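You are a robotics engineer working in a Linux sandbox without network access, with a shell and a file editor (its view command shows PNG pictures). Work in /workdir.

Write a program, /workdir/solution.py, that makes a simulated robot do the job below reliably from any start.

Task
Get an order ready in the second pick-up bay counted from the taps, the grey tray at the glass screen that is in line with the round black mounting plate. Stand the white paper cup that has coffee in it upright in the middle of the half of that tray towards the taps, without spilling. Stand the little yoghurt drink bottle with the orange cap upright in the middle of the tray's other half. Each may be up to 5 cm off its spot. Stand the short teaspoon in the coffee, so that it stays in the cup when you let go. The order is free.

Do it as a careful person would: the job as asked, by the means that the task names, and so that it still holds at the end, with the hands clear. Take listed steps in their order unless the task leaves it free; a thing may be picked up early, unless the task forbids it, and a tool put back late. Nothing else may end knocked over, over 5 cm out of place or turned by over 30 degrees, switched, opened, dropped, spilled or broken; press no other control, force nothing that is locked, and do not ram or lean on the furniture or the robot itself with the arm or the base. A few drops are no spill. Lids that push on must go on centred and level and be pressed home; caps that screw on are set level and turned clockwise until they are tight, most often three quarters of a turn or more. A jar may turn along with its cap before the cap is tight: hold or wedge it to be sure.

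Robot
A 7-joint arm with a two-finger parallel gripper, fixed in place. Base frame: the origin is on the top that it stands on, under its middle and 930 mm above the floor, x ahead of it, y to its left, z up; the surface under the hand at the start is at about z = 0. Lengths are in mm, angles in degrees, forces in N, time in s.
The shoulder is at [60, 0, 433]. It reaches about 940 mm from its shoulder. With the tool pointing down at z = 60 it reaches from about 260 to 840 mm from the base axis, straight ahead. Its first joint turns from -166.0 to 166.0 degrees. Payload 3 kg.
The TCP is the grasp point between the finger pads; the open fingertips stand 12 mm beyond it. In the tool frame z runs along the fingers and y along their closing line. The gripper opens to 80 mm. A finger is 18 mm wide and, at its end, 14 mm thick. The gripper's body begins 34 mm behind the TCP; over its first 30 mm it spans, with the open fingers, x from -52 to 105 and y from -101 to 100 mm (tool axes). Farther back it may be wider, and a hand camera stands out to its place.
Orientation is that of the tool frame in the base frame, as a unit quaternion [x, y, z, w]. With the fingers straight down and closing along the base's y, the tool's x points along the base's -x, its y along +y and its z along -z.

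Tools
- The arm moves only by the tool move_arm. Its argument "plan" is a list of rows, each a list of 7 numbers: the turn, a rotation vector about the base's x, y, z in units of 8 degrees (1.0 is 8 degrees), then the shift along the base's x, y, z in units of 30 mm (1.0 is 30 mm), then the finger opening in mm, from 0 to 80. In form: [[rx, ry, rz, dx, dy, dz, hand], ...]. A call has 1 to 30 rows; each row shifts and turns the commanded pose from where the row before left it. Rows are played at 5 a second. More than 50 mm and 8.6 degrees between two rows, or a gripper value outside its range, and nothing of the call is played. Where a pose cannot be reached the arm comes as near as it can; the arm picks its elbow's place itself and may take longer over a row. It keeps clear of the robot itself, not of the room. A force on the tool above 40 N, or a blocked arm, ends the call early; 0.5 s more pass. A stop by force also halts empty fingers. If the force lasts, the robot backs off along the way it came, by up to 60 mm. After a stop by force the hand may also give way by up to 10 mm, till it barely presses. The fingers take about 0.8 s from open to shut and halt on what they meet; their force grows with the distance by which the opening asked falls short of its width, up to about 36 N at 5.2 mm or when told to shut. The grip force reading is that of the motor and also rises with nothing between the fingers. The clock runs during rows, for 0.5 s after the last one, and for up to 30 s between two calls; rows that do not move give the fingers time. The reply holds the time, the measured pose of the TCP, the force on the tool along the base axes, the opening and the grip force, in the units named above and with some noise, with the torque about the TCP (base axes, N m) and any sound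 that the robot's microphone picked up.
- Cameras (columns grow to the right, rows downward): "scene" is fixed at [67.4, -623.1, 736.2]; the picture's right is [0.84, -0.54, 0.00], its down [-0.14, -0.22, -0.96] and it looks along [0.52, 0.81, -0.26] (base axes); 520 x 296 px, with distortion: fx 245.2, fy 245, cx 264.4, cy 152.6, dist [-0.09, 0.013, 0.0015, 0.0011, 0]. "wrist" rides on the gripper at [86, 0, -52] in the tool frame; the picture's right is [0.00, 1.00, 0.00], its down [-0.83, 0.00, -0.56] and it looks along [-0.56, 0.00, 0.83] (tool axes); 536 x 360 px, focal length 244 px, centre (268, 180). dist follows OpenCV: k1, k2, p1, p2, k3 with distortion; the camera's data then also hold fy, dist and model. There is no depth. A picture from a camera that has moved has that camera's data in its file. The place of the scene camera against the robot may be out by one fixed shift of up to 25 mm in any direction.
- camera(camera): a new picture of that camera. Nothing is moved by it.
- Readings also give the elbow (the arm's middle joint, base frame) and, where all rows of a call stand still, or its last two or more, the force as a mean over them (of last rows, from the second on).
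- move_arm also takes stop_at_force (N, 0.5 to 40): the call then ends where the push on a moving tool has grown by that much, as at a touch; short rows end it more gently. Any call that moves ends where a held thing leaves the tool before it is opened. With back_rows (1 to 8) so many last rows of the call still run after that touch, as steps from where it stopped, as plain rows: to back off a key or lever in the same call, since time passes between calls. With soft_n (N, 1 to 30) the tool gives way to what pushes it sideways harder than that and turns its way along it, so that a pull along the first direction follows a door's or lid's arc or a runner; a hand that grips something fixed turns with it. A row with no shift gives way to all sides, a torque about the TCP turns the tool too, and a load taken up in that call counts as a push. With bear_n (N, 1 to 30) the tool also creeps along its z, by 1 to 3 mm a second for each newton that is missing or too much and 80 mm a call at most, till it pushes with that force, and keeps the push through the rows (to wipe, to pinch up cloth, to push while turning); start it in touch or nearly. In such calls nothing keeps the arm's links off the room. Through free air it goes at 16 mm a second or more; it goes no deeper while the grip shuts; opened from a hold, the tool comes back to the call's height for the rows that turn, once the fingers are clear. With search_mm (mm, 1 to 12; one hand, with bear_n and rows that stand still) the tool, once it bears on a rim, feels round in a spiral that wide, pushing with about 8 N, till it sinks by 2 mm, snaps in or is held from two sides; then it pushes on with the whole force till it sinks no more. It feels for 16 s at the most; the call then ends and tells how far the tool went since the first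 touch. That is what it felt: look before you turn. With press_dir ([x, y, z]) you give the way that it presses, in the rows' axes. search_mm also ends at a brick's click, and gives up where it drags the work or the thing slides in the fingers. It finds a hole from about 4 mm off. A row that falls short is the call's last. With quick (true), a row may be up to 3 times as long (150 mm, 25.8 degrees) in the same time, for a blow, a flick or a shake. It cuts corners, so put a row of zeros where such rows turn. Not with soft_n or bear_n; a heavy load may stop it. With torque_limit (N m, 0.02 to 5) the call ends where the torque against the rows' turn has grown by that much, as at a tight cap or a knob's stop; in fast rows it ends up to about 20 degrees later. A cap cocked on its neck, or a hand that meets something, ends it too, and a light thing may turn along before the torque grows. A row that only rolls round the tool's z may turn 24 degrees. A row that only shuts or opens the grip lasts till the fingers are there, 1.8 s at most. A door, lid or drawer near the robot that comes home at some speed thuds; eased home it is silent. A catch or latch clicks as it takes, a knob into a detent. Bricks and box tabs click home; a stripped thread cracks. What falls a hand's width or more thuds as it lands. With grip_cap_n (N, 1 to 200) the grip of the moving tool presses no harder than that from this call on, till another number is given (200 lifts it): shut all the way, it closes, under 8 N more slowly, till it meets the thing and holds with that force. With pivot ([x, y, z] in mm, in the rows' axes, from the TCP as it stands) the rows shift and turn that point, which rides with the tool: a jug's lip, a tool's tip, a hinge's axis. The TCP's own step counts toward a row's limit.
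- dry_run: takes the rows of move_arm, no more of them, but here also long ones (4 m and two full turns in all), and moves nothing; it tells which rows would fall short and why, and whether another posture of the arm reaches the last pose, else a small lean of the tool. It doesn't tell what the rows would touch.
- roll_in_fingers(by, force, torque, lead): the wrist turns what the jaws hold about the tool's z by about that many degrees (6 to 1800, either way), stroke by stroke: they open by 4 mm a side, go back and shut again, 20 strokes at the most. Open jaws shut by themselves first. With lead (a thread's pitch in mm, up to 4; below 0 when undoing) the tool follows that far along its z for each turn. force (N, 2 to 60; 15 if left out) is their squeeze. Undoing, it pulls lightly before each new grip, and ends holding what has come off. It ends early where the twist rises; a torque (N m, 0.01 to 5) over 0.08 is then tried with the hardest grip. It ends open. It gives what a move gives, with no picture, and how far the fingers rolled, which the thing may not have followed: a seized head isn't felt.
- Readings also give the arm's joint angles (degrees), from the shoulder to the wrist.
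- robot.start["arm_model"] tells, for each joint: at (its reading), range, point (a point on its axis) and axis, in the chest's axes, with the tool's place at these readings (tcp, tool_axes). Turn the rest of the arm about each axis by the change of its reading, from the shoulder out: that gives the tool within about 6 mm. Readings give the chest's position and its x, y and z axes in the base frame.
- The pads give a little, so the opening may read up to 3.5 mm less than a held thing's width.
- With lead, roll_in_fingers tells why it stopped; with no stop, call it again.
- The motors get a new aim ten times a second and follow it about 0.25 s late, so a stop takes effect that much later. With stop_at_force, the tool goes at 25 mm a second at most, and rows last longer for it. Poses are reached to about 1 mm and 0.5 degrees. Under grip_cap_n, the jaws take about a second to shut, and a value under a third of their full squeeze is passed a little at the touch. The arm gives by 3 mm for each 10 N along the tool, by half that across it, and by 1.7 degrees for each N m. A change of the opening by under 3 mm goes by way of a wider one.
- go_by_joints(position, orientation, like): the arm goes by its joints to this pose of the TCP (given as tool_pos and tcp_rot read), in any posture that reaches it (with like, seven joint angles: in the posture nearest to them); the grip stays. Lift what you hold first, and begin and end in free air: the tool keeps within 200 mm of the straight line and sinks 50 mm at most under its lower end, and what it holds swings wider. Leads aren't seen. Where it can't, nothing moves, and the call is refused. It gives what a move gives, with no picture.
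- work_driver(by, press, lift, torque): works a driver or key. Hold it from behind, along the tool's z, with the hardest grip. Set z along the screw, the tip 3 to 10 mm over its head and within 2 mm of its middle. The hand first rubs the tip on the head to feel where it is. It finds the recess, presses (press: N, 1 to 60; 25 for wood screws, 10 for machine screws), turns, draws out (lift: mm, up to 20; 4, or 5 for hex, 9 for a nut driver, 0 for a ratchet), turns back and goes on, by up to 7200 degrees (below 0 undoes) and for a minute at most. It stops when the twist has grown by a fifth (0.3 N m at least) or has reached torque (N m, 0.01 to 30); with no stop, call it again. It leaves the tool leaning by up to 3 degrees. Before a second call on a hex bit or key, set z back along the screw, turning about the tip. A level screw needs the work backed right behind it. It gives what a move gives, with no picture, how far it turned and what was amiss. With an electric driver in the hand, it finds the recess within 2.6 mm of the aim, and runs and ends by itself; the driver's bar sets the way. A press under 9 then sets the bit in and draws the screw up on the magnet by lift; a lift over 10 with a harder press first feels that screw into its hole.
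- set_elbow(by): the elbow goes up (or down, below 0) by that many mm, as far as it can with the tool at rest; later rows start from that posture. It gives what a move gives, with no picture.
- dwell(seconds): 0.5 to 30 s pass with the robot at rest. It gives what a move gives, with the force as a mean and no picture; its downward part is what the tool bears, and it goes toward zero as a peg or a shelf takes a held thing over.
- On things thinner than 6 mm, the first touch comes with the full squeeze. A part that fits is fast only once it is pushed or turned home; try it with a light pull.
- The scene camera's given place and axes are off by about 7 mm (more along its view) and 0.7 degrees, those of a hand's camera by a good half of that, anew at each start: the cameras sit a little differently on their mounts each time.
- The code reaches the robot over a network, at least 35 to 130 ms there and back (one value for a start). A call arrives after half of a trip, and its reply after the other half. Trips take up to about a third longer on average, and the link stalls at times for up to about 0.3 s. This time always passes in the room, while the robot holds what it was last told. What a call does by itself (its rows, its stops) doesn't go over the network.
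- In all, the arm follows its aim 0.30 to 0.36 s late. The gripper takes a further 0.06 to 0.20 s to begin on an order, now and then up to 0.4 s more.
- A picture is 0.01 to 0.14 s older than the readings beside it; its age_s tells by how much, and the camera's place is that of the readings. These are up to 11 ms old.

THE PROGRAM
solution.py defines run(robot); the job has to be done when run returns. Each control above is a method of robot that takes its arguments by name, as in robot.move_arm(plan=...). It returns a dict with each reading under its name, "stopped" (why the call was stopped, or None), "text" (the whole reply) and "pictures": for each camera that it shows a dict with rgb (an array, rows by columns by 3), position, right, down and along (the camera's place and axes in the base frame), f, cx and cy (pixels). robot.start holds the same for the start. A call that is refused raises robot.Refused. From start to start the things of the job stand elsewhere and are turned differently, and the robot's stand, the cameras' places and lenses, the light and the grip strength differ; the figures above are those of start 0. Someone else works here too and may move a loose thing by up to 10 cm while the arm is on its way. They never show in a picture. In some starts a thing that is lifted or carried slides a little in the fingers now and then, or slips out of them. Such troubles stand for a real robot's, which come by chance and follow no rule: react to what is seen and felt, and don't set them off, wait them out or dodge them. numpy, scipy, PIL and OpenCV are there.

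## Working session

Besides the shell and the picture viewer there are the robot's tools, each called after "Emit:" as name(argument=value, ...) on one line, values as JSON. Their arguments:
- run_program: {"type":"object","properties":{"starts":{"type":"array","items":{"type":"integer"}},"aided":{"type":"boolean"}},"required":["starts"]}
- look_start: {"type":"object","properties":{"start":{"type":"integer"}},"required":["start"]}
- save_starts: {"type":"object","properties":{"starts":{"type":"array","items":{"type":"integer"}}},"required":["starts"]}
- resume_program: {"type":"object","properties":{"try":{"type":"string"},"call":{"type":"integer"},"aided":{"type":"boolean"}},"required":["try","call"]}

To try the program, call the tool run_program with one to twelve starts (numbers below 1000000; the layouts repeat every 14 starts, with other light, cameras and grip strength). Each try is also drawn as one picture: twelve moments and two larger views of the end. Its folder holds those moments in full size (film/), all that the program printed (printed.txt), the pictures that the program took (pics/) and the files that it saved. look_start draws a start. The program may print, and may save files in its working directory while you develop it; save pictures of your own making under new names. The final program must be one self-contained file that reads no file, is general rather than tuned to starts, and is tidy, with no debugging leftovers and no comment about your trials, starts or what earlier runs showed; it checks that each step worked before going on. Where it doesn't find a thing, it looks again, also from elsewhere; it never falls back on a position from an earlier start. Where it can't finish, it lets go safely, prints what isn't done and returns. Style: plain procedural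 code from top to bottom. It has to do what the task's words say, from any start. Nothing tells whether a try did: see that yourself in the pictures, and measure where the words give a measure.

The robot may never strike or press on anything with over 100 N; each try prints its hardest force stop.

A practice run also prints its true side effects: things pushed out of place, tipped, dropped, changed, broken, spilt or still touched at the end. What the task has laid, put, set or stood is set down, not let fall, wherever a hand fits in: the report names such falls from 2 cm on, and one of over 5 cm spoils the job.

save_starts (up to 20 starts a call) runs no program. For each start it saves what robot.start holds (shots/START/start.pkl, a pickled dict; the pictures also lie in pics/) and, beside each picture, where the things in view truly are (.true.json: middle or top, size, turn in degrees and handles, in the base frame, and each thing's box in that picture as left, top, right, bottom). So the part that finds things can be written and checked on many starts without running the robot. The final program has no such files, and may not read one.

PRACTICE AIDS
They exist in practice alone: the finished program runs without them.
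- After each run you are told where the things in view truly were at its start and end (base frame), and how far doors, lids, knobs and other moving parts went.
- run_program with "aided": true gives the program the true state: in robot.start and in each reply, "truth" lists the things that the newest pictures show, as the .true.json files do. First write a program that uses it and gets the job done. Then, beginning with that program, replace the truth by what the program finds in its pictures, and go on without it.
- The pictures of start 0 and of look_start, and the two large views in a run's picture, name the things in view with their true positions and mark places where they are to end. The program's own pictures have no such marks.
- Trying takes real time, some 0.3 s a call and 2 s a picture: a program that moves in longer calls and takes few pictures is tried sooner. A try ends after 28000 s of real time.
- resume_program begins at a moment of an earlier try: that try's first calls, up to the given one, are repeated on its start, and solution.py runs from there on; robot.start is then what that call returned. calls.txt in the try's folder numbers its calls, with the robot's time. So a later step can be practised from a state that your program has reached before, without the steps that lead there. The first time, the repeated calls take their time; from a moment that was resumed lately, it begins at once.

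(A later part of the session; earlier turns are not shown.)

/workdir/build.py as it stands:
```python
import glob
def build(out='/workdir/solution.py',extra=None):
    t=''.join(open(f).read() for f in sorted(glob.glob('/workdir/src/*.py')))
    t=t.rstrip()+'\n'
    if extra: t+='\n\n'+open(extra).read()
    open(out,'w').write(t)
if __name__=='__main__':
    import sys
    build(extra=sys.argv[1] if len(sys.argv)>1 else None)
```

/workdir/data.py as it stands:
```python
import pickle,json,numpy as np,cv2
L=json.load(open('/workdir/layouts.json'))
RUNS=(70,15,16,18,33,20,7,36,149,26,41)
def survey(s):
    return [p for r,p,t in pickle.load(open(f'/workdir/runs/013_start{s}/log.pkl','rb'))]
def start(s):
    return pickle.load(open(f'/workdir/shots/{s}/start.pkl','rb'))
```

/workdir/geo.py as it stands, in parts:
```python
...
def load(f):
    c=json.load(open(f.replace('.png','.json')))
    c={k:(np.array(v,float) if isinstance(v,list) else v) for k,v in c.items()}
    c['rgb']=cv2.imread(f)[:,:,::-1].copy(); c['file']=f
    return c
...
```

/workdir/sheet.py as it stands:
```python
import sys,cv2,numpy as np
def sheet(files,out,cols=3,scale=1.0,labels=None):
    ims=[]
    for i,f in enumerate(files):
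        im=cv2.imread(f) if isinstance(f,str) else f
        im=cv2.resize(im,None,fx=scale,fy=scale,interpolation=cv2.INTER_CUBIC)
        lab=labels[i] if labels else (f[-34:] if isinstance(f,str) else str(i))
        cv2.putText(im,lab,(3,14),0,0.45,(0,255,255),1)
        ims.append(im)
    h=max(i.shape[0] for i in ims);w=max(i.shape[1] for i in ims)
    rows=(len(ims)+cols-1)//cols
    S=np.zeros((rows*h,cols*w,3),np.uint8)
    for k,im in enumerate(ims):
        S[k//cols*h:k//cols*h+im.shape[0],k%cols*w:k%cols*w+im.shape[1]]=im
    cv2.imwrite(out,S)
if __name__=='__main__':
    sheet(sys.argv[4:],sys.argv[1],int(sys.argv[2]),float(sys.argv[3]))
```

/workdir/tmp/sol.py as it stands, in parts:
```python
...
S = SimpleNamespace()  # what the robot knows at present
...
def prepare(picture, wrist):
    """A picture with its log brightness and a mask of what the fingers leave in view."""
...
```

```bash
cd /workdir; cat > view.py <<'E'
import sys,pickle,numpy as np
from sheet import sheet
d=sys.argv[1]; X=pickle.load(open(f'/workdir/runs/{d}/shots.pkl','rb'))
idx=[int(a) for a in sys.argv[2:]] or range(len(X))
n=len(idx); cols=min(n,3 if n<=9 else 4); sheet([np.ascontiguousarray(X[i]['rgb'][:,:,::-1]) for i in idx],'tmp/a.png',cols,1.0 if n<=9 else .8,labels=[str(i) for i in idx])
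E
cat >> off.py <<'E'
def devshots(d):
    out=[]
    for x in pickle.load(open(f'/workdir/runs/{d}/shots.pkl','rb')):
        S.reply=x['reply']; S.kiosk=np.zeros(3); S.mount=np.zeros(6)
        p=dict(rgb=x['rgb'],position=x['eye'],right=x['axes'][:,0],down=x['axes'][:,1],along=x['axes'][:,2],f=x['focal'][0],fy=x['focal'][1],cx=x['centre'][0],cy=x['centre'][1],dist=x['dist'])
        S.kiosk,S.mount=x['kiosk'],x['mount']
        sh=prepare(p,x['wrist']); sh.x=x; out.append(sh)
    return out
def use(sh):
    S.kiosk,S.mount,S.things,S.reply=sh.x['kiosk'],sh.x['mount'],dict(sh.x['things']),sh.x['reply']
E
head -22 runs/015_start70/dev.txt; tail -n +9 runs/015_start7/dev.txt | grep -v "travel dq [0-3]\.0" | cut -c1-170; python3 view.py 015_start70 0 1 2 3 4 5
```

```text
0 match (array([465., 516., -44.]), np.float64(82.85061645507812), np.float64(52.343135833740234))
7 travel dq 0.0
8 snap 0
8 fit 0.98
9 travel dq 1.0
10 snap 1
10 fit 0.93
14 travel dq 2.0
15 snap 2
15 fit 0.89
15 fit 0.88
15 kiosk [469.7, 511.2, -44.9] [0.9, -2.7, -0.4, -0.5, -0.2, -0.0] {'cup': array([511.,  -8.,   4.,   0.]), 'bottle': array([ 177., -132.,    0.,    0.]), 'spoon': array([ -97., -176.,    0.,   22.])}
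15 CARRY bottle room 15 merit 37 p [ 177. -132.   99.] head 100 tilt 35 q [  96.   13.  -61.  146.  110.   22. -121.] lift 24 goal [-54. -20.   4.   0.]
26 travel dq 3.0
27 snap 3
27 sight bottle False [ 177. -132.    0.    0.]
27 RECOVER bottle
31 travel dq 3.0
32 snap 4
32 sight bottle True [ 177. -131.    0.    0.]
32 CARRY bottle room 15 merit 38 p [ 177. -131.   99.] head 100 tilt 35 q [  90.   11.  -54.  146.  110.   20. -122.] lift 24 goal [-54. -20.   4.   0.]
39 travel dq 2.0
16 snap 2
16 fit 0.87
16 fit 0.90
16 kiosk [257.9, 581.8, -44.8] [-1.3, 1.6, -3.6, 0.0, 0.2, -0.3] {'cup': array([757.,  -8.,   0.,   0.]), 'bottle': array([ 499., -118.,    0.,    0.]), 'spoon': array([ 
16 CARRY bottle room 4 merit 14 p [ 499. -118.   99.] head -30 tilt 25 q [107.  50. -76. 133.  35.  47.  81.] lift 24 goal [ -54.  -20.    4. -220.]
30 snap 3
30 sight bottle True [ 500. -115.    0.    0.]
40 shut 33.0 40.2 [ 500. -116.   99.]
42   at [ 502. -116.  126.] 33.0 [-0.2, 0.2, -0.3]
44   at [ 499. -117.  128.] 33.0 [0.2, -0.2, -1.6]
50   at [ -57. -119.  129.] 33.0 [0.0, 0.5, -1.3]
52   at [-51. -20. 125.] 33.0 [-0.3, 0.4, -1.1]
57 STOP stopped in row 11: the force on the tool changed by as much as was asked; the commanded pose now lies on the row's line, as far along as the tool got [-54. -20. 1
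57 feel True [-54.5, -20.4, 102.6]
65 snap 4
65 sight bottle True [-55. -21.   4.   0.]
65 CARRY cup room 8 merit 7 p [718. -23.  97.] head 113 tilt 26 q [  40.   26.  -33.  121.   66.   32. -111.] lift 24 goal [ 52. -22.   4.  10.]
72 snap 5
72 sight cup True [757. -11.   0.   0.]
86 shut 2.2 40.4 [718. -24.  97.]
88   at [719. -25. 124.] 2.2 [0.6, 0.1, -3.0]
92   at [365. -38. 124.] 2.2 [-0.3, -0.7, -2.3]
96   at [ 16. -41. 128.] 2.2 [-0.1, 0.0, -2.0]
98   at [ 16. -43. 124.] 2.2 [-0.2, -0.2, -2.6]
102 STOP stopped in row 8: the force on the tool changed by as much as was asked; the commanded pose now lies on the row's line, as far along as the tool got [ 15. -43. 1
102 feel True [15.3, -43.0, 104.6]
112 snap 6
112 sight cup True [ 44. -18.   4.   0.]
112 CARRY spoon room 17 merit 41 p [  99. -147.   12.] head 102 tilt nan q [ 48.  15.  18. 148. -14.  18.  21.] lift 15 goal [ -60. -300.   18.  270.]
121 snap 7
121 sight spoon True [ 100. -153.    0.  283.]
134 STOP stopped in row 8: the force on the tool changed by as much as was asked; the commanded pose now lies on the row's line, as far along as the tool got [  99. -149.
134 feel True [98.6, -148.5, 12.5]
137 shut 5.5 39.5 [ 100. -148.   13.]
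139   at [  98. -149.   45.] 5.5 [0.4, -0.7, -0.9]
142   at [  19. -220.   45.] 5.5 [0.2, -1.1, -0.4]
144   at [ -60. -222.   44.] 5.4 [0.5, -0.4, -0.5]
146   at [ -62. -295.   46.] 5.4 [-0.3, 0.0, -0.5]
150 STOP stopped in row 11: the force on the tool changed by as much as was asked; the commanded pose now lies on the row's line, as far along as the tool got [ -58. -294
150 feel True [-57.8, -294.4, 28.5]
164 snap 8
164 sight spoon True [ -59. -298.   18.  271.]
164 dip 41.0 room 18 merit 43 p [ 47. -37. 168.] head 100 tilt 35 q [   2.   35.   63.  129. -102.   28.   89.]
164 STEEP room 18 merit 47 p [ -60. -248.   33.] head 91 tilt 36 q [ 66.  33.  15. 114.  13.  65.  26.]
168 snap 9
168 sight spoon True [ -58. -298.   18.  271.]
177 STOP stopped in row 9: the force on the tool changed by as much as was asked; the commanded pose now lies on the row's line, as far along as the tool got [ -60. -249.
177 feel True [-60.1, -248.7, 31.1]
180 shut 0.1 31.0 [ -60. -249.   32.]
180 RECOVER spoon
194 snap 10
194 sight spoon True [ -93. -370.   18.  272.]
194 dip 41.0 room 18 merit 41 p [ 47. -37. 168.] head 100 tilt 35 q [   4.   33.   61.  129. -102.   26.   90.]
194 STEEP room 18 merit 48 p [ -95. -320.   33.] head 92 tilt 36 q [ 72.  29.  17. 122.  17.  60.  29.]
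198 snap 11
198 sight spoon True [ -94. -371.   18.  273.]
211 STOP stopped in row 9: the force on the tool changed by as much as was asked; the commanded pose now lies on the row's line, as far along as the tool got [ -95. -321.
211 feel True [-95.5, -320.8, 31.1]
214 shut 0.0 28.8 [ -95. -321.   33.]
214 RECOVER spoon
231 snap 12
231 sight spoon True [ -87. -372.   18.  271.]
231 dip 41.0 room 18 merit 46 p [ 47. -37. 168.] head 100 tilt 35 q [  -7.   51.   75.  130. -108.   43.   84.]
231 STEEP room 18 merit 48 p [ -88. -322.   33.] head 91 tilt 36 q [ 20.  64.  68. 122. -37.  67.  68.]
234 snap 13
234 sight spoon True [ -88. -371.   18.  272.]
244 STOP stopped in row 9: the force on the tool changed by as much as was asked; the commanded pose now lies on the row's line, as far along as the tool got [ -90. -320.
244 feel True [-89.6, -320.3, 31.2]
246 shut 7.7 40.2 [ -90. -320.   31.]
248   at [ -89. -321.   58.] 7.7 [0.4, -0.2, -0.3]
251 STOP stopped in row 9: the held thing left the tool; the commanded pose is now the measured one [ -91. -269.  150.]  [[1.0, -0.0001, 0.0], [0.0001, 1.0, 0.0], [0.0, 0
251 RECOVER spoon
255 snap 14
255 sight spoon True [ -87. -359.   18.  272.]
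255 dip 41.0 room 18 merit 46 p [ 47. -37. 168.] head 100 tilt 35 q [ -10.   60.   79.  131. -112.   51.   81.]
255 STEEP room 18 merit 48 p [ -90. -309.   33.] head 92 tilt 36 q [ 21.  67.  69. 119. -40.  70.  68.]
258 snap 15
258 sight spoon True [ -89. -357.   18.  272.]
271 STOP stopped in row 9: the force on the tool changed by as much as was asked; the commanded pose now lies on the row's line, as far along as the tool got [ -90. -307.
271 feel True [-90.3, -306.6, 31.3]
274 shut 7.9 39.9 [ -90. -307.   31.]
276   at [ -92. -307.   59.] 7.9 [0.5, 0.4, -0.2]
279 STOP stopped in row 10: the held thing left the tool; the commanded pose is now the measured one [ -95. -247.  166.]  axes: [[1.0, 0.0, 0.0], [0.0, 1.0, 0.0], [0.0, 0
279 RECOVER spoon
283 snap 16
283 sight spoon True [ -92. -319.   18.  271.]
```

View /workdir/tmp/a.png

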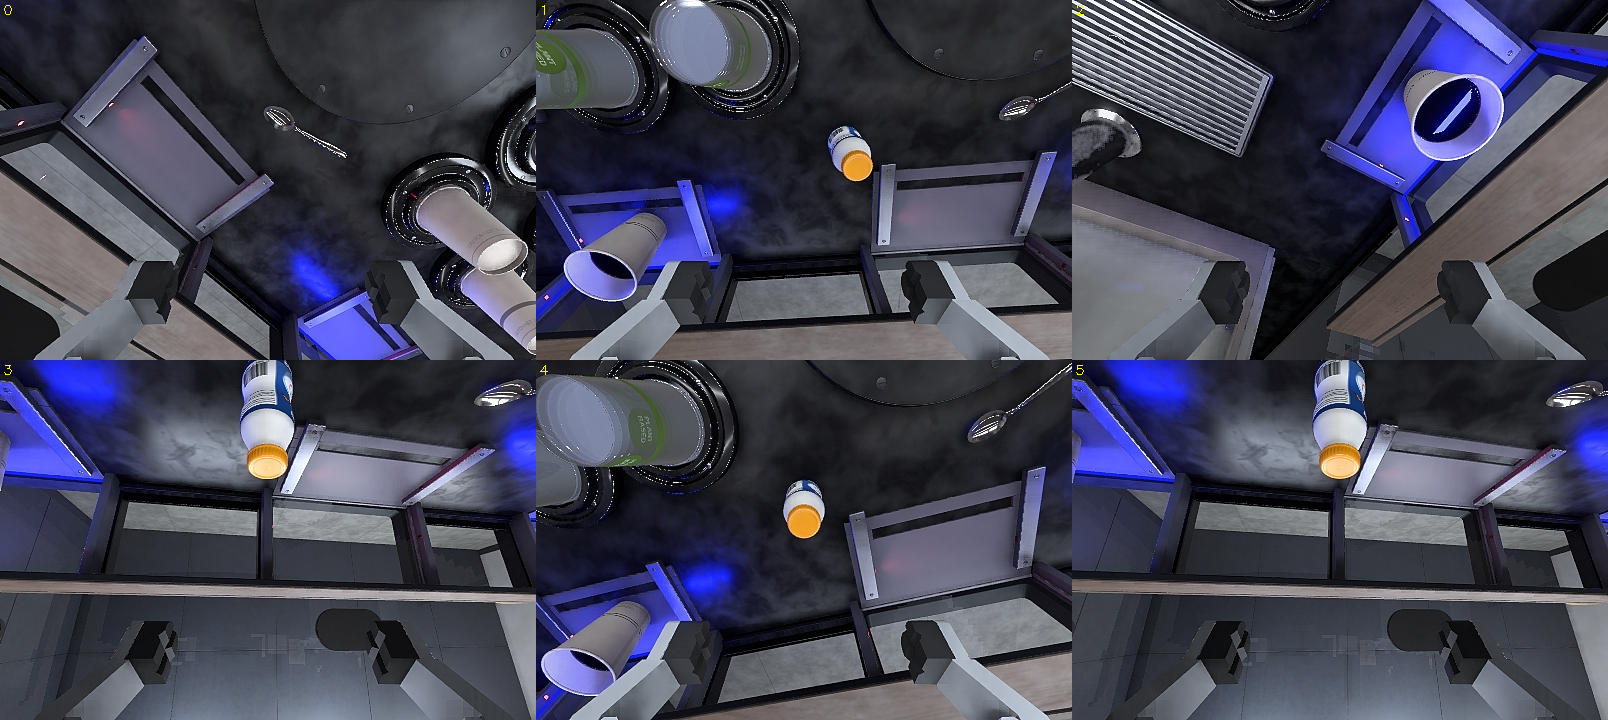

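```bash
cd /workdir && wc -l src/*.py && cat src/a_head.py src/b_camera.py src/d_things.py
```

```text
   57 src/a_head.py
   85 src/b_camera.py
   91 src/c_kiosk.py
  197 src/d_things.py
  166 src/e_room.py
  127 src/f_plan.py
   93 src/g_move.py
  107 src/h_look.py
  188 src/i_carry.py
  125 src/j_spoon.py
   79 src/k_main.py
 1315 total
"""Get an order ready in the second pick-up bay: coffee, yoghurt drink and teaspoon.

Lengths are in mm. Places are given in the kiosk's frame, which the program finds in its
pictures: the origin is on the counter under the middle of the grey tray, x runs along the
glass screen towards the taps, y towards the glass and z up.
"""
from types import SimpleNamespace

import cv2
import numpy as np
from scipy.optimize import least_squares
from scipy.spatial.transform import Rotation

UP = np.array([0.0, 0.0, 1.0])
S = SimpleNamespace()  # what the robot knows at present


class Trouble(Exception):
    """A step did not work out."""


# ---------------------------------------------------------------- geometry

def unit(v):
    v = np.asarray(v, float)
    return v / np.maximum(np.linalg.norm(v, axis=-1, keepdims=True), 1e-9)


def level(degrees):
    """Level unit vectors in the given compass directions."""
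    a = np.radians(degrees)
    return np.stack([np.cos(a), np.sin(a), 0 * a], -1)


def turn(axis, degrees):
    return Rotation.from_euler(axis, degrees, degrees=True).as_matrix()


def tool_axes(heading, pitch=0.0):
    """The hand camera looks towards heading; a pitch above 0 swings the fingers that way."""
    return turn("z", heading) @ turn("y", -pitch) @ np.diag([-1.0, 1.0, -1.0])


def to_kiosk(position, axes, kiosk=None):
    x, y, yaw = S.kiosk if kiosk is None else kiosk
    back = turn("z", -yaw)
    return back @ (np.asarray(position) - [x, y, 0]), back @ axes


def to_base(position, axes):
    forth = turn("z", S.kiosk[2])
    return forth @ position + [S.kiosk[0], S.kiosk[1], 0], forth @ axes


def tool_pose():
    return to_kiosk(S.reply["tool_pos"], Rotation.from_quat(S.reply["tcp_rot"]).as_matrix())


# ---------------------------------------------------------------- pictures

def prepare(picture, wrist):
    """A picture with its log brightness and a mask of what the fingers leave in view."""
    rgb = np.asarray(picture["rgb"], np.float32)
    shot = SimpleNamespace(
        rgb=rgb, wrist=wrist, light=np.log(rgb.max(2) + 15), clear=np.ones(rgb.shape[:2], np.float32),
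        eye=np.array(picture["position"], float), dist=picture.get("dist"),
        axes=np.array([picture["right"], picture["down"], picture["along"]], float).T,
        focal=np.array([picture["f"], picture.get("fy", picture["f"])]),
        centre=np.array([picture["cx"], picture["cy"]], float))
    if wrist:
        position, axes = tool_pose()
        inner = S.reply["finger_gap"] / 2 - 2
        for side in (-1, 1):
            corners = np.array([(x, side * (inner + y), z) for x in (-12, 10)
                                for y, z in ((0, 14), (17, 14), (0, -12), (12, -32), (30, -32))])
            outline = cv2.convexHull(project(shot, position + corners @ axes.T).astype(np.int32))
            cv2.fillConvexPoly(shot.clear, outline, 0)
    return shot


def snap(camera="wrist"):
    return prepare(S.robot.camera(camera=camera)["pictures"][camera], camera == "wrist")


def camera_pose(shot, kiosk=None, mount=None):
    """The camera's place and axes, with the measured error of the hand camera's mount taken out."""
    eye, axes = shot.eye, shot.axes
    if shot.wrist:
        mount = S.mount if mount is None else mount
        eye, axes = eye + axes @ mount[:3], axes @ Rotation.from_rotvec(np.radians(mount[3:])).as_matrix()
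    return to_kiosk(eye, axes, kiosk)


def project(shot, points, kiosk=None, mount=None):
    eye, axes = camera_pose(shot, kiosk, mount)
    local = (points - eye) @ axes
    flat = local[..., :2] / np.maximum(local[..., 2:], 1e-3)
    if shot.dist is not None:
        r2 = np.minimum((flat ** 2).sum(-1, keepdims=True), 9)
        flat = flat * (1 + shot.dist[0] * r2 + shot.dist[1] * r2 ** 2)
    return np.where(local[..., 2:] > 1e-3, np.clip(shot.centre + shot.focal * flat, -9e3, 9e3), -9e3)


def back_project(shot, pixel, height):
    """Where the hand camera's ray through a pixel meets a level plane."""
    eye, axes = camera_pose(shot)
    ray = axes @ np.append((pixel - shot.centre) / shot.focal, 1)
    return eye + ray * (height - eye[2]) / min(ray[2], -1e-3)


def sample(image, pixels):
    """The image's values at an array of pixel places; 0 outside."""
    flat = pixels.reshape(-1, 2).astype(np.float32)
    padded = np.vstack([flat, np.zeros((-len(flat) % 1024 + 1024, 2), np.float32)]).reshape(-1, 1024, 2)
    values = cv2.remap(image, padded, None, cv2.INTER_LINEAR).reshape(-1, *image.shape[2:])
    return values[:len(flat)].reshape(pixels.shape[:-1] + image.shape[2:])


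def plane_grid(low, high, step, height):
    x, y = np.meshgrid(np.arange(low[0], high[0], step), np.arange(low[1], high[1], step))
    return np.stack([x, y, np.full(x.shape, float(height))], -1)


def seek_edges(shot, image, points, inward, reach, least):
    """Near each point, the edge where the image grows brighter along inward.

    Gives the edges' pixel places, their normals and which of them were seen."""
    pixels = project(shot, points)
    tangent = unit(project(shot, points + np.cross(UP, inward)) - pixels)
    normal = tangent[:, ::-1] * [1, -1]
    normal *= np.sign(((project(shot, points + inward) - pixels) * normal).sum(1, keepdims=True))
    offsets = np.arange(-reach - 1, reach + 1.01, 0.5)
    line = pixels[:, None] + offsets[:, None] * normal[:, None]
    profile = sum(sample(image, line + k * tangent[:, None]) for k in (-1, 0, 1)) / 3
    slope = profile[:, 2:] - profile[:, :-2]
    offsets = offsets[1:-1]
    k = 1 + (slope * np.exp(-0.5 * (offsets / reach) ** 2))[:, 1:-1].argmax(1)
    before, peak, after = (slope[np.arange(len(k)), k + i] for i in (-1, 0, 1))
    shift = offsets[k] + np.clip(0.25 * (after - before) / np.maximum(2 * peak - before - after, 1e-6), -1, 1)
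    in_view = sample(shot.clear, line).min(1) > 0.99
    return pixels + shift[:, None] * normal, normal, in_view & (peak > least), in_view


# ---------------------------------------------------------------- finding the things

CUP_TOP, CUP_RIM, CUP_MOUTH, COFFEE_TOP, COFFEE_RADIUS = 110.0, 46.2, 40.8, 75.0, 38.0
BOTTLE_TOP, CAP_MIDDLE, CAP_RADIUS = 107.0, 102.0, 17.0
PLATE, PLATE_RADIUS, PLATE_TOP = np.array([-10.0, -385.0]), 178.0, 18.0
CUP_STACKS = ((311, -257), (476, -251), (-317, -273), (-315, -447), (-508, -276), (-510, -460))
WORK_LOW, WORK_HIGH = np.array([-640.0, -560.0]), np.array([900.0, 70.0])


def ground(places):
    """The height of what lies under these places: counter, tray or mounting plate."""
    x, y = places[..., 0], places[..., 1]
    on_tray = (np.min([abs(x - bay) for bay in BAYS], 0) < 134) & (y > -80)
    return TRAY_TOP * on_tray + PLATE_TOP * (np.hypot(x - PLATE[0], y - PLATE[1]) < PLATE_RADIUS)


def standing(place):
    return np.array([place[0], place[1], ground(np.asarray(place))], float)


def ring(radius, height, count=24):
    return radius * level(np.arange(count) * 360 / count) + height * UP


def search_grid(near, reach, step):
    """Places on the work top within reach of a point."""
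    grid = plane_grid(np.maximum(near[:2] - reach, WORK_LOW), np.minimum(near[:2] + reach, WORK_HIGH), step, 0)
    grid[..., 2] = ground(grid)
    return grid


def cup_scores(shot, places):
    """How much each place looks like a white rim round dark coffee."""
    eye = camera_pose(shot)[0]
    shift = (eye - places) * [1, 1, 0] * (CUP_TOP - COFFEE_TOP) / max(eye[2] - COFFEE_TOP, 1)
    apart = np.linalg.norm(shift, axis=1)
    rim = project(shot, places[:, None] + ring(43.5, CUP_TOP - 1, 16))
    coffee = project(shot, (places + shift / 2 + CUP_TOP * UP)[:, None]
                     + ring(1, 0, 8) * (0.65 * (38 - apart / 2))[:, None, None])
    seen = sample(shot.clear, rim) > 0.99
    white = np.where(seen, sample(cv2.dilate(shot.light, np.ones((3, 3))), rim), 9)
    score = np.sort(white, 1)[:, 1] - np.sort(sample(shot.light, coffee), 1)[:, 5]
    usable = (seen.sum(1) >= 12) & (sample(shot.clear, coffee).min(1) > 0.99) & (apart < 52)
    return np.where(usable, score, 0)


def fit_cup(shot, place):
    """Fit the rim's and the coffee's outlines; gives the place and the share of them that fit."""
    eye, outward = camera_pose(shot)[0], ring(1, 0, 48)
    for reach in (7, 4, 2):
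        place = standing(place)
        shift = (eye - place) * [1, 1, 0] * (CUP_TOP - COFFEE_TOP) / (eye[2] - COFFEE_TOP)
        scale = (eye[2] - CUP_TOP) / (eye[2] - COFFEE_TOP)
        far_side = outward @ shift < 3
        mouth = np.linalg.norm(CUP_MOUTH * outward - shift, axis=1) < COFFEE_RADIUS * scale - 1
        coffee = np.linalg.norm(COFFEE_RADIUS * scale * outward + shift, axis=1) < CUP_MOUTH - 2
        model = np.vstack([ring(CUP_RIM, CUP_TOP - 1.5, 48)[far_side], ring(CUP_MOUTH, CUP_TOP - 1, 48)[mouth],
                           ring(COFFEE_RADIUS, COFFEE_TOP, 48)[coffee]])
        bright = np.vstack([-outward[far_side], outward[mouth], outward[coffee]])
        pixels, normal, seen, in_view = seek_edges(shot, shot.light, place + model, bright, reach, 0.1)
        if seen.sum() < 20:
            return place, 0.0
        fit = least_squares(
            lambda xy: ((project(shot, np.append(xy, place[2]) + model) - pixels) * normal).sum(1)[seen],
            place[:2], loss="cauchy", f_scale=reach / 3)
        place[:2] = fit.x
    millimetre = shot.focal[0] / np.linalg.norm(eye - place - CUP_TOP * UP)
    return place, (abs(fit.fun) < max(0.8, 1.2 * millimetre)).sum() / in_view.sum()


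def find_cup(shot, near, reach):
    """The upright cup that has coffee in it, as (quality, pose), or None."""
    places = search_grid(near, reach, 4).reshape(-1, 3)
    places = places[sample(shot.clear, project(shot, places + CUP_TOP * UP)) > 0]
    scores = cup_scores(shot, places)
    found = [(0.0, None)]
    for _ in range(3):
        if len(scores) and scores.max() > 0.45:
            place, share = fit_cup(shot, places[scores.argmax()])
            found.append((share, np.append(place, 0)))
            scores[np.linalg.norm(places - places[scores.argmax()], axis=1) < 40] = 0
    share, pose = max(found, key=lambda item: item[0])
    return (share, pose) if share > 0.6 else None


def orange_blobs(shot):
    """The outlines of the orange patches that are wholly in view."""
    hue, saturation, value = cv2.split(cv2.cvtColor(cv2.GaussianBlur(shot.rgb, (0, 0), 0.7), cv2.COLOR_RGB2HSV))
    mask = ((hue > 8) & (hue < 52) & (saturation > 0.5) & (value > 55)).astype(np.uint8)
    mask = cv2.morphologyEx(mask, cv2.MORPH_OPEN, np.ones((3, 3), np.uint8))
    inside = cv2.erode(shot.clear, np.ones((3, 3)), borderType=cv2.BORDER_CONSTANT, borderValue=0)
    outlines = cv2.findContours(mask, cv2.RETR_EXTERNAL, cv2.CHAIN_APPROX_NONE)[0]
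    return [cv2.convexHull(outline) for outline in outlines
            if cv2.contourArea(outline) > 25 and inside[outline[:, 0, 1], outline[:, 0, 0]].all()]


def middle_and_area(outline):
    moments = cv2.moments(outline)
    return np.array([moments["m10"], moments["m01"]]) / moments["m00"], moments["m00"]


def find_bottle(shot, near, reach):
    """The upright bottle under its orange cap, as (quality, pose), or None."""
    cap = np.vstack([ring(CAP_RADIUS, BOTTLE_TOP - 0.5), ring(CAP_RADIUS, 2 * CAP_MIDDLE - BOTTLE_TOP)])
    found = [(0.0, None)]
    for blob in orange_blobs(shot):
        middle, area = middle_and_area(blob)
        area += cv2.arcLength(blob, True) / 2
        place = standing(back_project(shot, middle, CAP_MIDDLE))
        place[:2] = back_project(shot, middle, CAP_MIDDLE + place[2])[:2]
        if (abs(place - near)[:2] > reach).any() or (place[:2] < WORK_LOW).any() or (place[:2] > WORK_HIGH).any():
            continue
        outline = cv2.convexHull(project(shot, place + cap).astype(np.float32))
        shared = cv2.intersectConvexConvex(outline, blob.astype(np.float32))[0] * area / cv2.contourArea(blob)
        expected = cv2.contourArea(outline)
        shoulder = sample(shot.rgb, project(shot, place + ring(20.5, 72)))
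        if np.sort(shoulder.min(1))[-5] > 45:
            found.append((min(shared, expected) / max(area, expected), np.append(place, 0)))
    share, pose = max(found, key=lambda item: item[0])
    return (share, pose) if share > 0.68 else None


def spoon_model():
    """Points on the handle, on the bowl and round about; x runs towards the bowl."""
    handle = [(x, y * np.interp(x, (-60, 20), (3.5, 1.5))) for x in np.linspace(-68, 21, 24) for y in (-1, 0, 1)]
    bowl = [(47 + r * 22 * x, r * 13.5 * y) for r in (0.3, 0.6, 0.9) for x, y, _ in ring(1, 0, 16)]
    around = [(x, side * y) for x in np.linspace(-68, 16, 15) for side in (-1, 1) for y in (9, 14)]
    around += [(47 + 27 * x, 19 * y) for x, y, _ in ring(1, 0, 20) if x > -0.8]
    around += [(x, y) for x in (-74, -77, -80) for y in (-3, 0, 3)]
    return [np.array([(x, y, np.interp(x, (-70, 20, 47, 70), (2, 14, 5, 10))) for x, y in part])
            for part in (handle, bowl, around)]


def open_counter(shot):
    """A mask of the picture without the fingers and the tall or shiny things that are known."""
    mask = shot.clear.copy()
    solids = [np.vstack([ring(86, 0), ring(86, 26)]) + [*stack, 0] for stack in CUP_STACKS]
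    solids += [np.vstack([ring(50, 0), ring(48, 152)]) + [*stack, 0] for stack in CUP_STACKS]
    solids.append(np.array([(x, y, z) for x in (584, 734) for y in (-566, -189) for z in (0, 22)], float))
    solids += [np.array([(bay + side * x, y, z) for x in (99, 138) for y in (-94, 70) for z in (2, 14)], float)
               for bay in BAYS for side in (-1, 1)]
    for name, foot, top in (("cup", 33, 48), ("bottle", 28, 24)):
        if name in S.things:
            solids.append(S.things[name][:3] + np.vstack([ring(foot, 0), ring(top, CUP_TOP)]))
    for solid in solids:
        pixels = project(shot, solid)
        pixels = pixels[pixels[:, 0] > -9e3].astype(np.int32)
        if len(pixels):
            cv2.fillConvexPoly(mask, cv2.convexHull(pixels), 0)
    return mask


def find_spoon(shot, near, reach):
    """The spoon lying flat, found by its glints, as (quality, pose), or None."""
    step, eye = 1.5, camera_pose(shot)[0]
    grid = search_grid(near, reach + 90, step) + 8 * UP
    pixels = project(shot, grid)
    seen = (sample(open_counter(shot), pixels) > 0.99) & (np.linalg.norm(grid - eye, axis=2) < 2.2 * eye[2])
    light = np.log(sample(cv2.GaussianBlur(shot.rgb[..., :2].min(2), (0, 0), 0.6), pixels) + 20)
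    glint = cv2.morphologyEx(light, cv2.MORPH_TOPHAT, cv2.getStructuringElement(cv2.MORPH_ELLIPSE, (11, 11)))
    glint = cv2.GaussianBlur(np.clip(glint / 0.4 - 0.15, 0, 1) * seen, (0, 0), 0.8).astype(np.float32)
    parts, corner = spoon_model(), grid[0, 0, :2]

    def score(poses):
        forth, foot = level(poses[:, 2])[:, None], np.c_[poses[:, :2], ground(poses)][:, None]
        means = []
        for part in parts:
            points = foot + part[:, :1] * forth + part[:, 1:2] * np.cross(UP, forth) + part[:, 2:] * UP
            points = eye + (points - eye) * (foot[..., 2:] + 8 - eye[2]) / (points[..., 2:] - eye[2])
            means.append(sample(glint, (points[..., :2] - corner) / step))
        handle = np.sqrt(means[0].reshape(len(poses), 4, -1).mean(2) + 1e-4).mean(1) ** 2
        return np.sqrt(handle * means[1].mean(1)) - 1.5 * means[2].mean(1)

    coarse, guesses = cv2.resize(glint, None, fx=0.5, fy=0.5, interpolation=cv2.INTER_AREA), []
    for heading in range(0, 360, 8):
        pattern = np.zeros((61, 61), np.float32)
        for part, weight in zip(parts, (1, 1, -2)):
            cells = np.round(part @ turn("z", heading).T / (2 * step)).astype(int) + 30
            np.add.at(pattern, (cells[:, 1], cells[:, 0]), weight / len(part))
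        response = cv2.filter2D(coarse, -1, pattern, borderType=cv2.BORDER_CONSTANT)
        j, i = np.unravel_index(response.argmax(), response.shape)
        guesses.append((*(corner + step * (2 * np.array([i, j]) + 0.5)), heading))
    guesses = np.array(guesses)
    nudges = np.array([(x, y, a) for x in range(-2, 3) for y in range(-2, 3) for a in range(-2, 3)], float)
    best = []
    for pose in guesses[np.argsort(-score(guesses))[:4]]:
        for size in (2.5, 1.5, 0.8, 0.4):
            scores = score(pose + size * nudges)
            pose = pose + size * nudges[scores.argmax()]
        best.append((scores.max(), np.append(standing(pose), pose[2] % 360)))
    quality, pose = max(best, key=lambda item: item[0])
    return (quality, pose) if quality > 0.4 else None


FINDERS = {"cup": find_cup, "bottle": find_bottle, "spoon": find_spoon}
```

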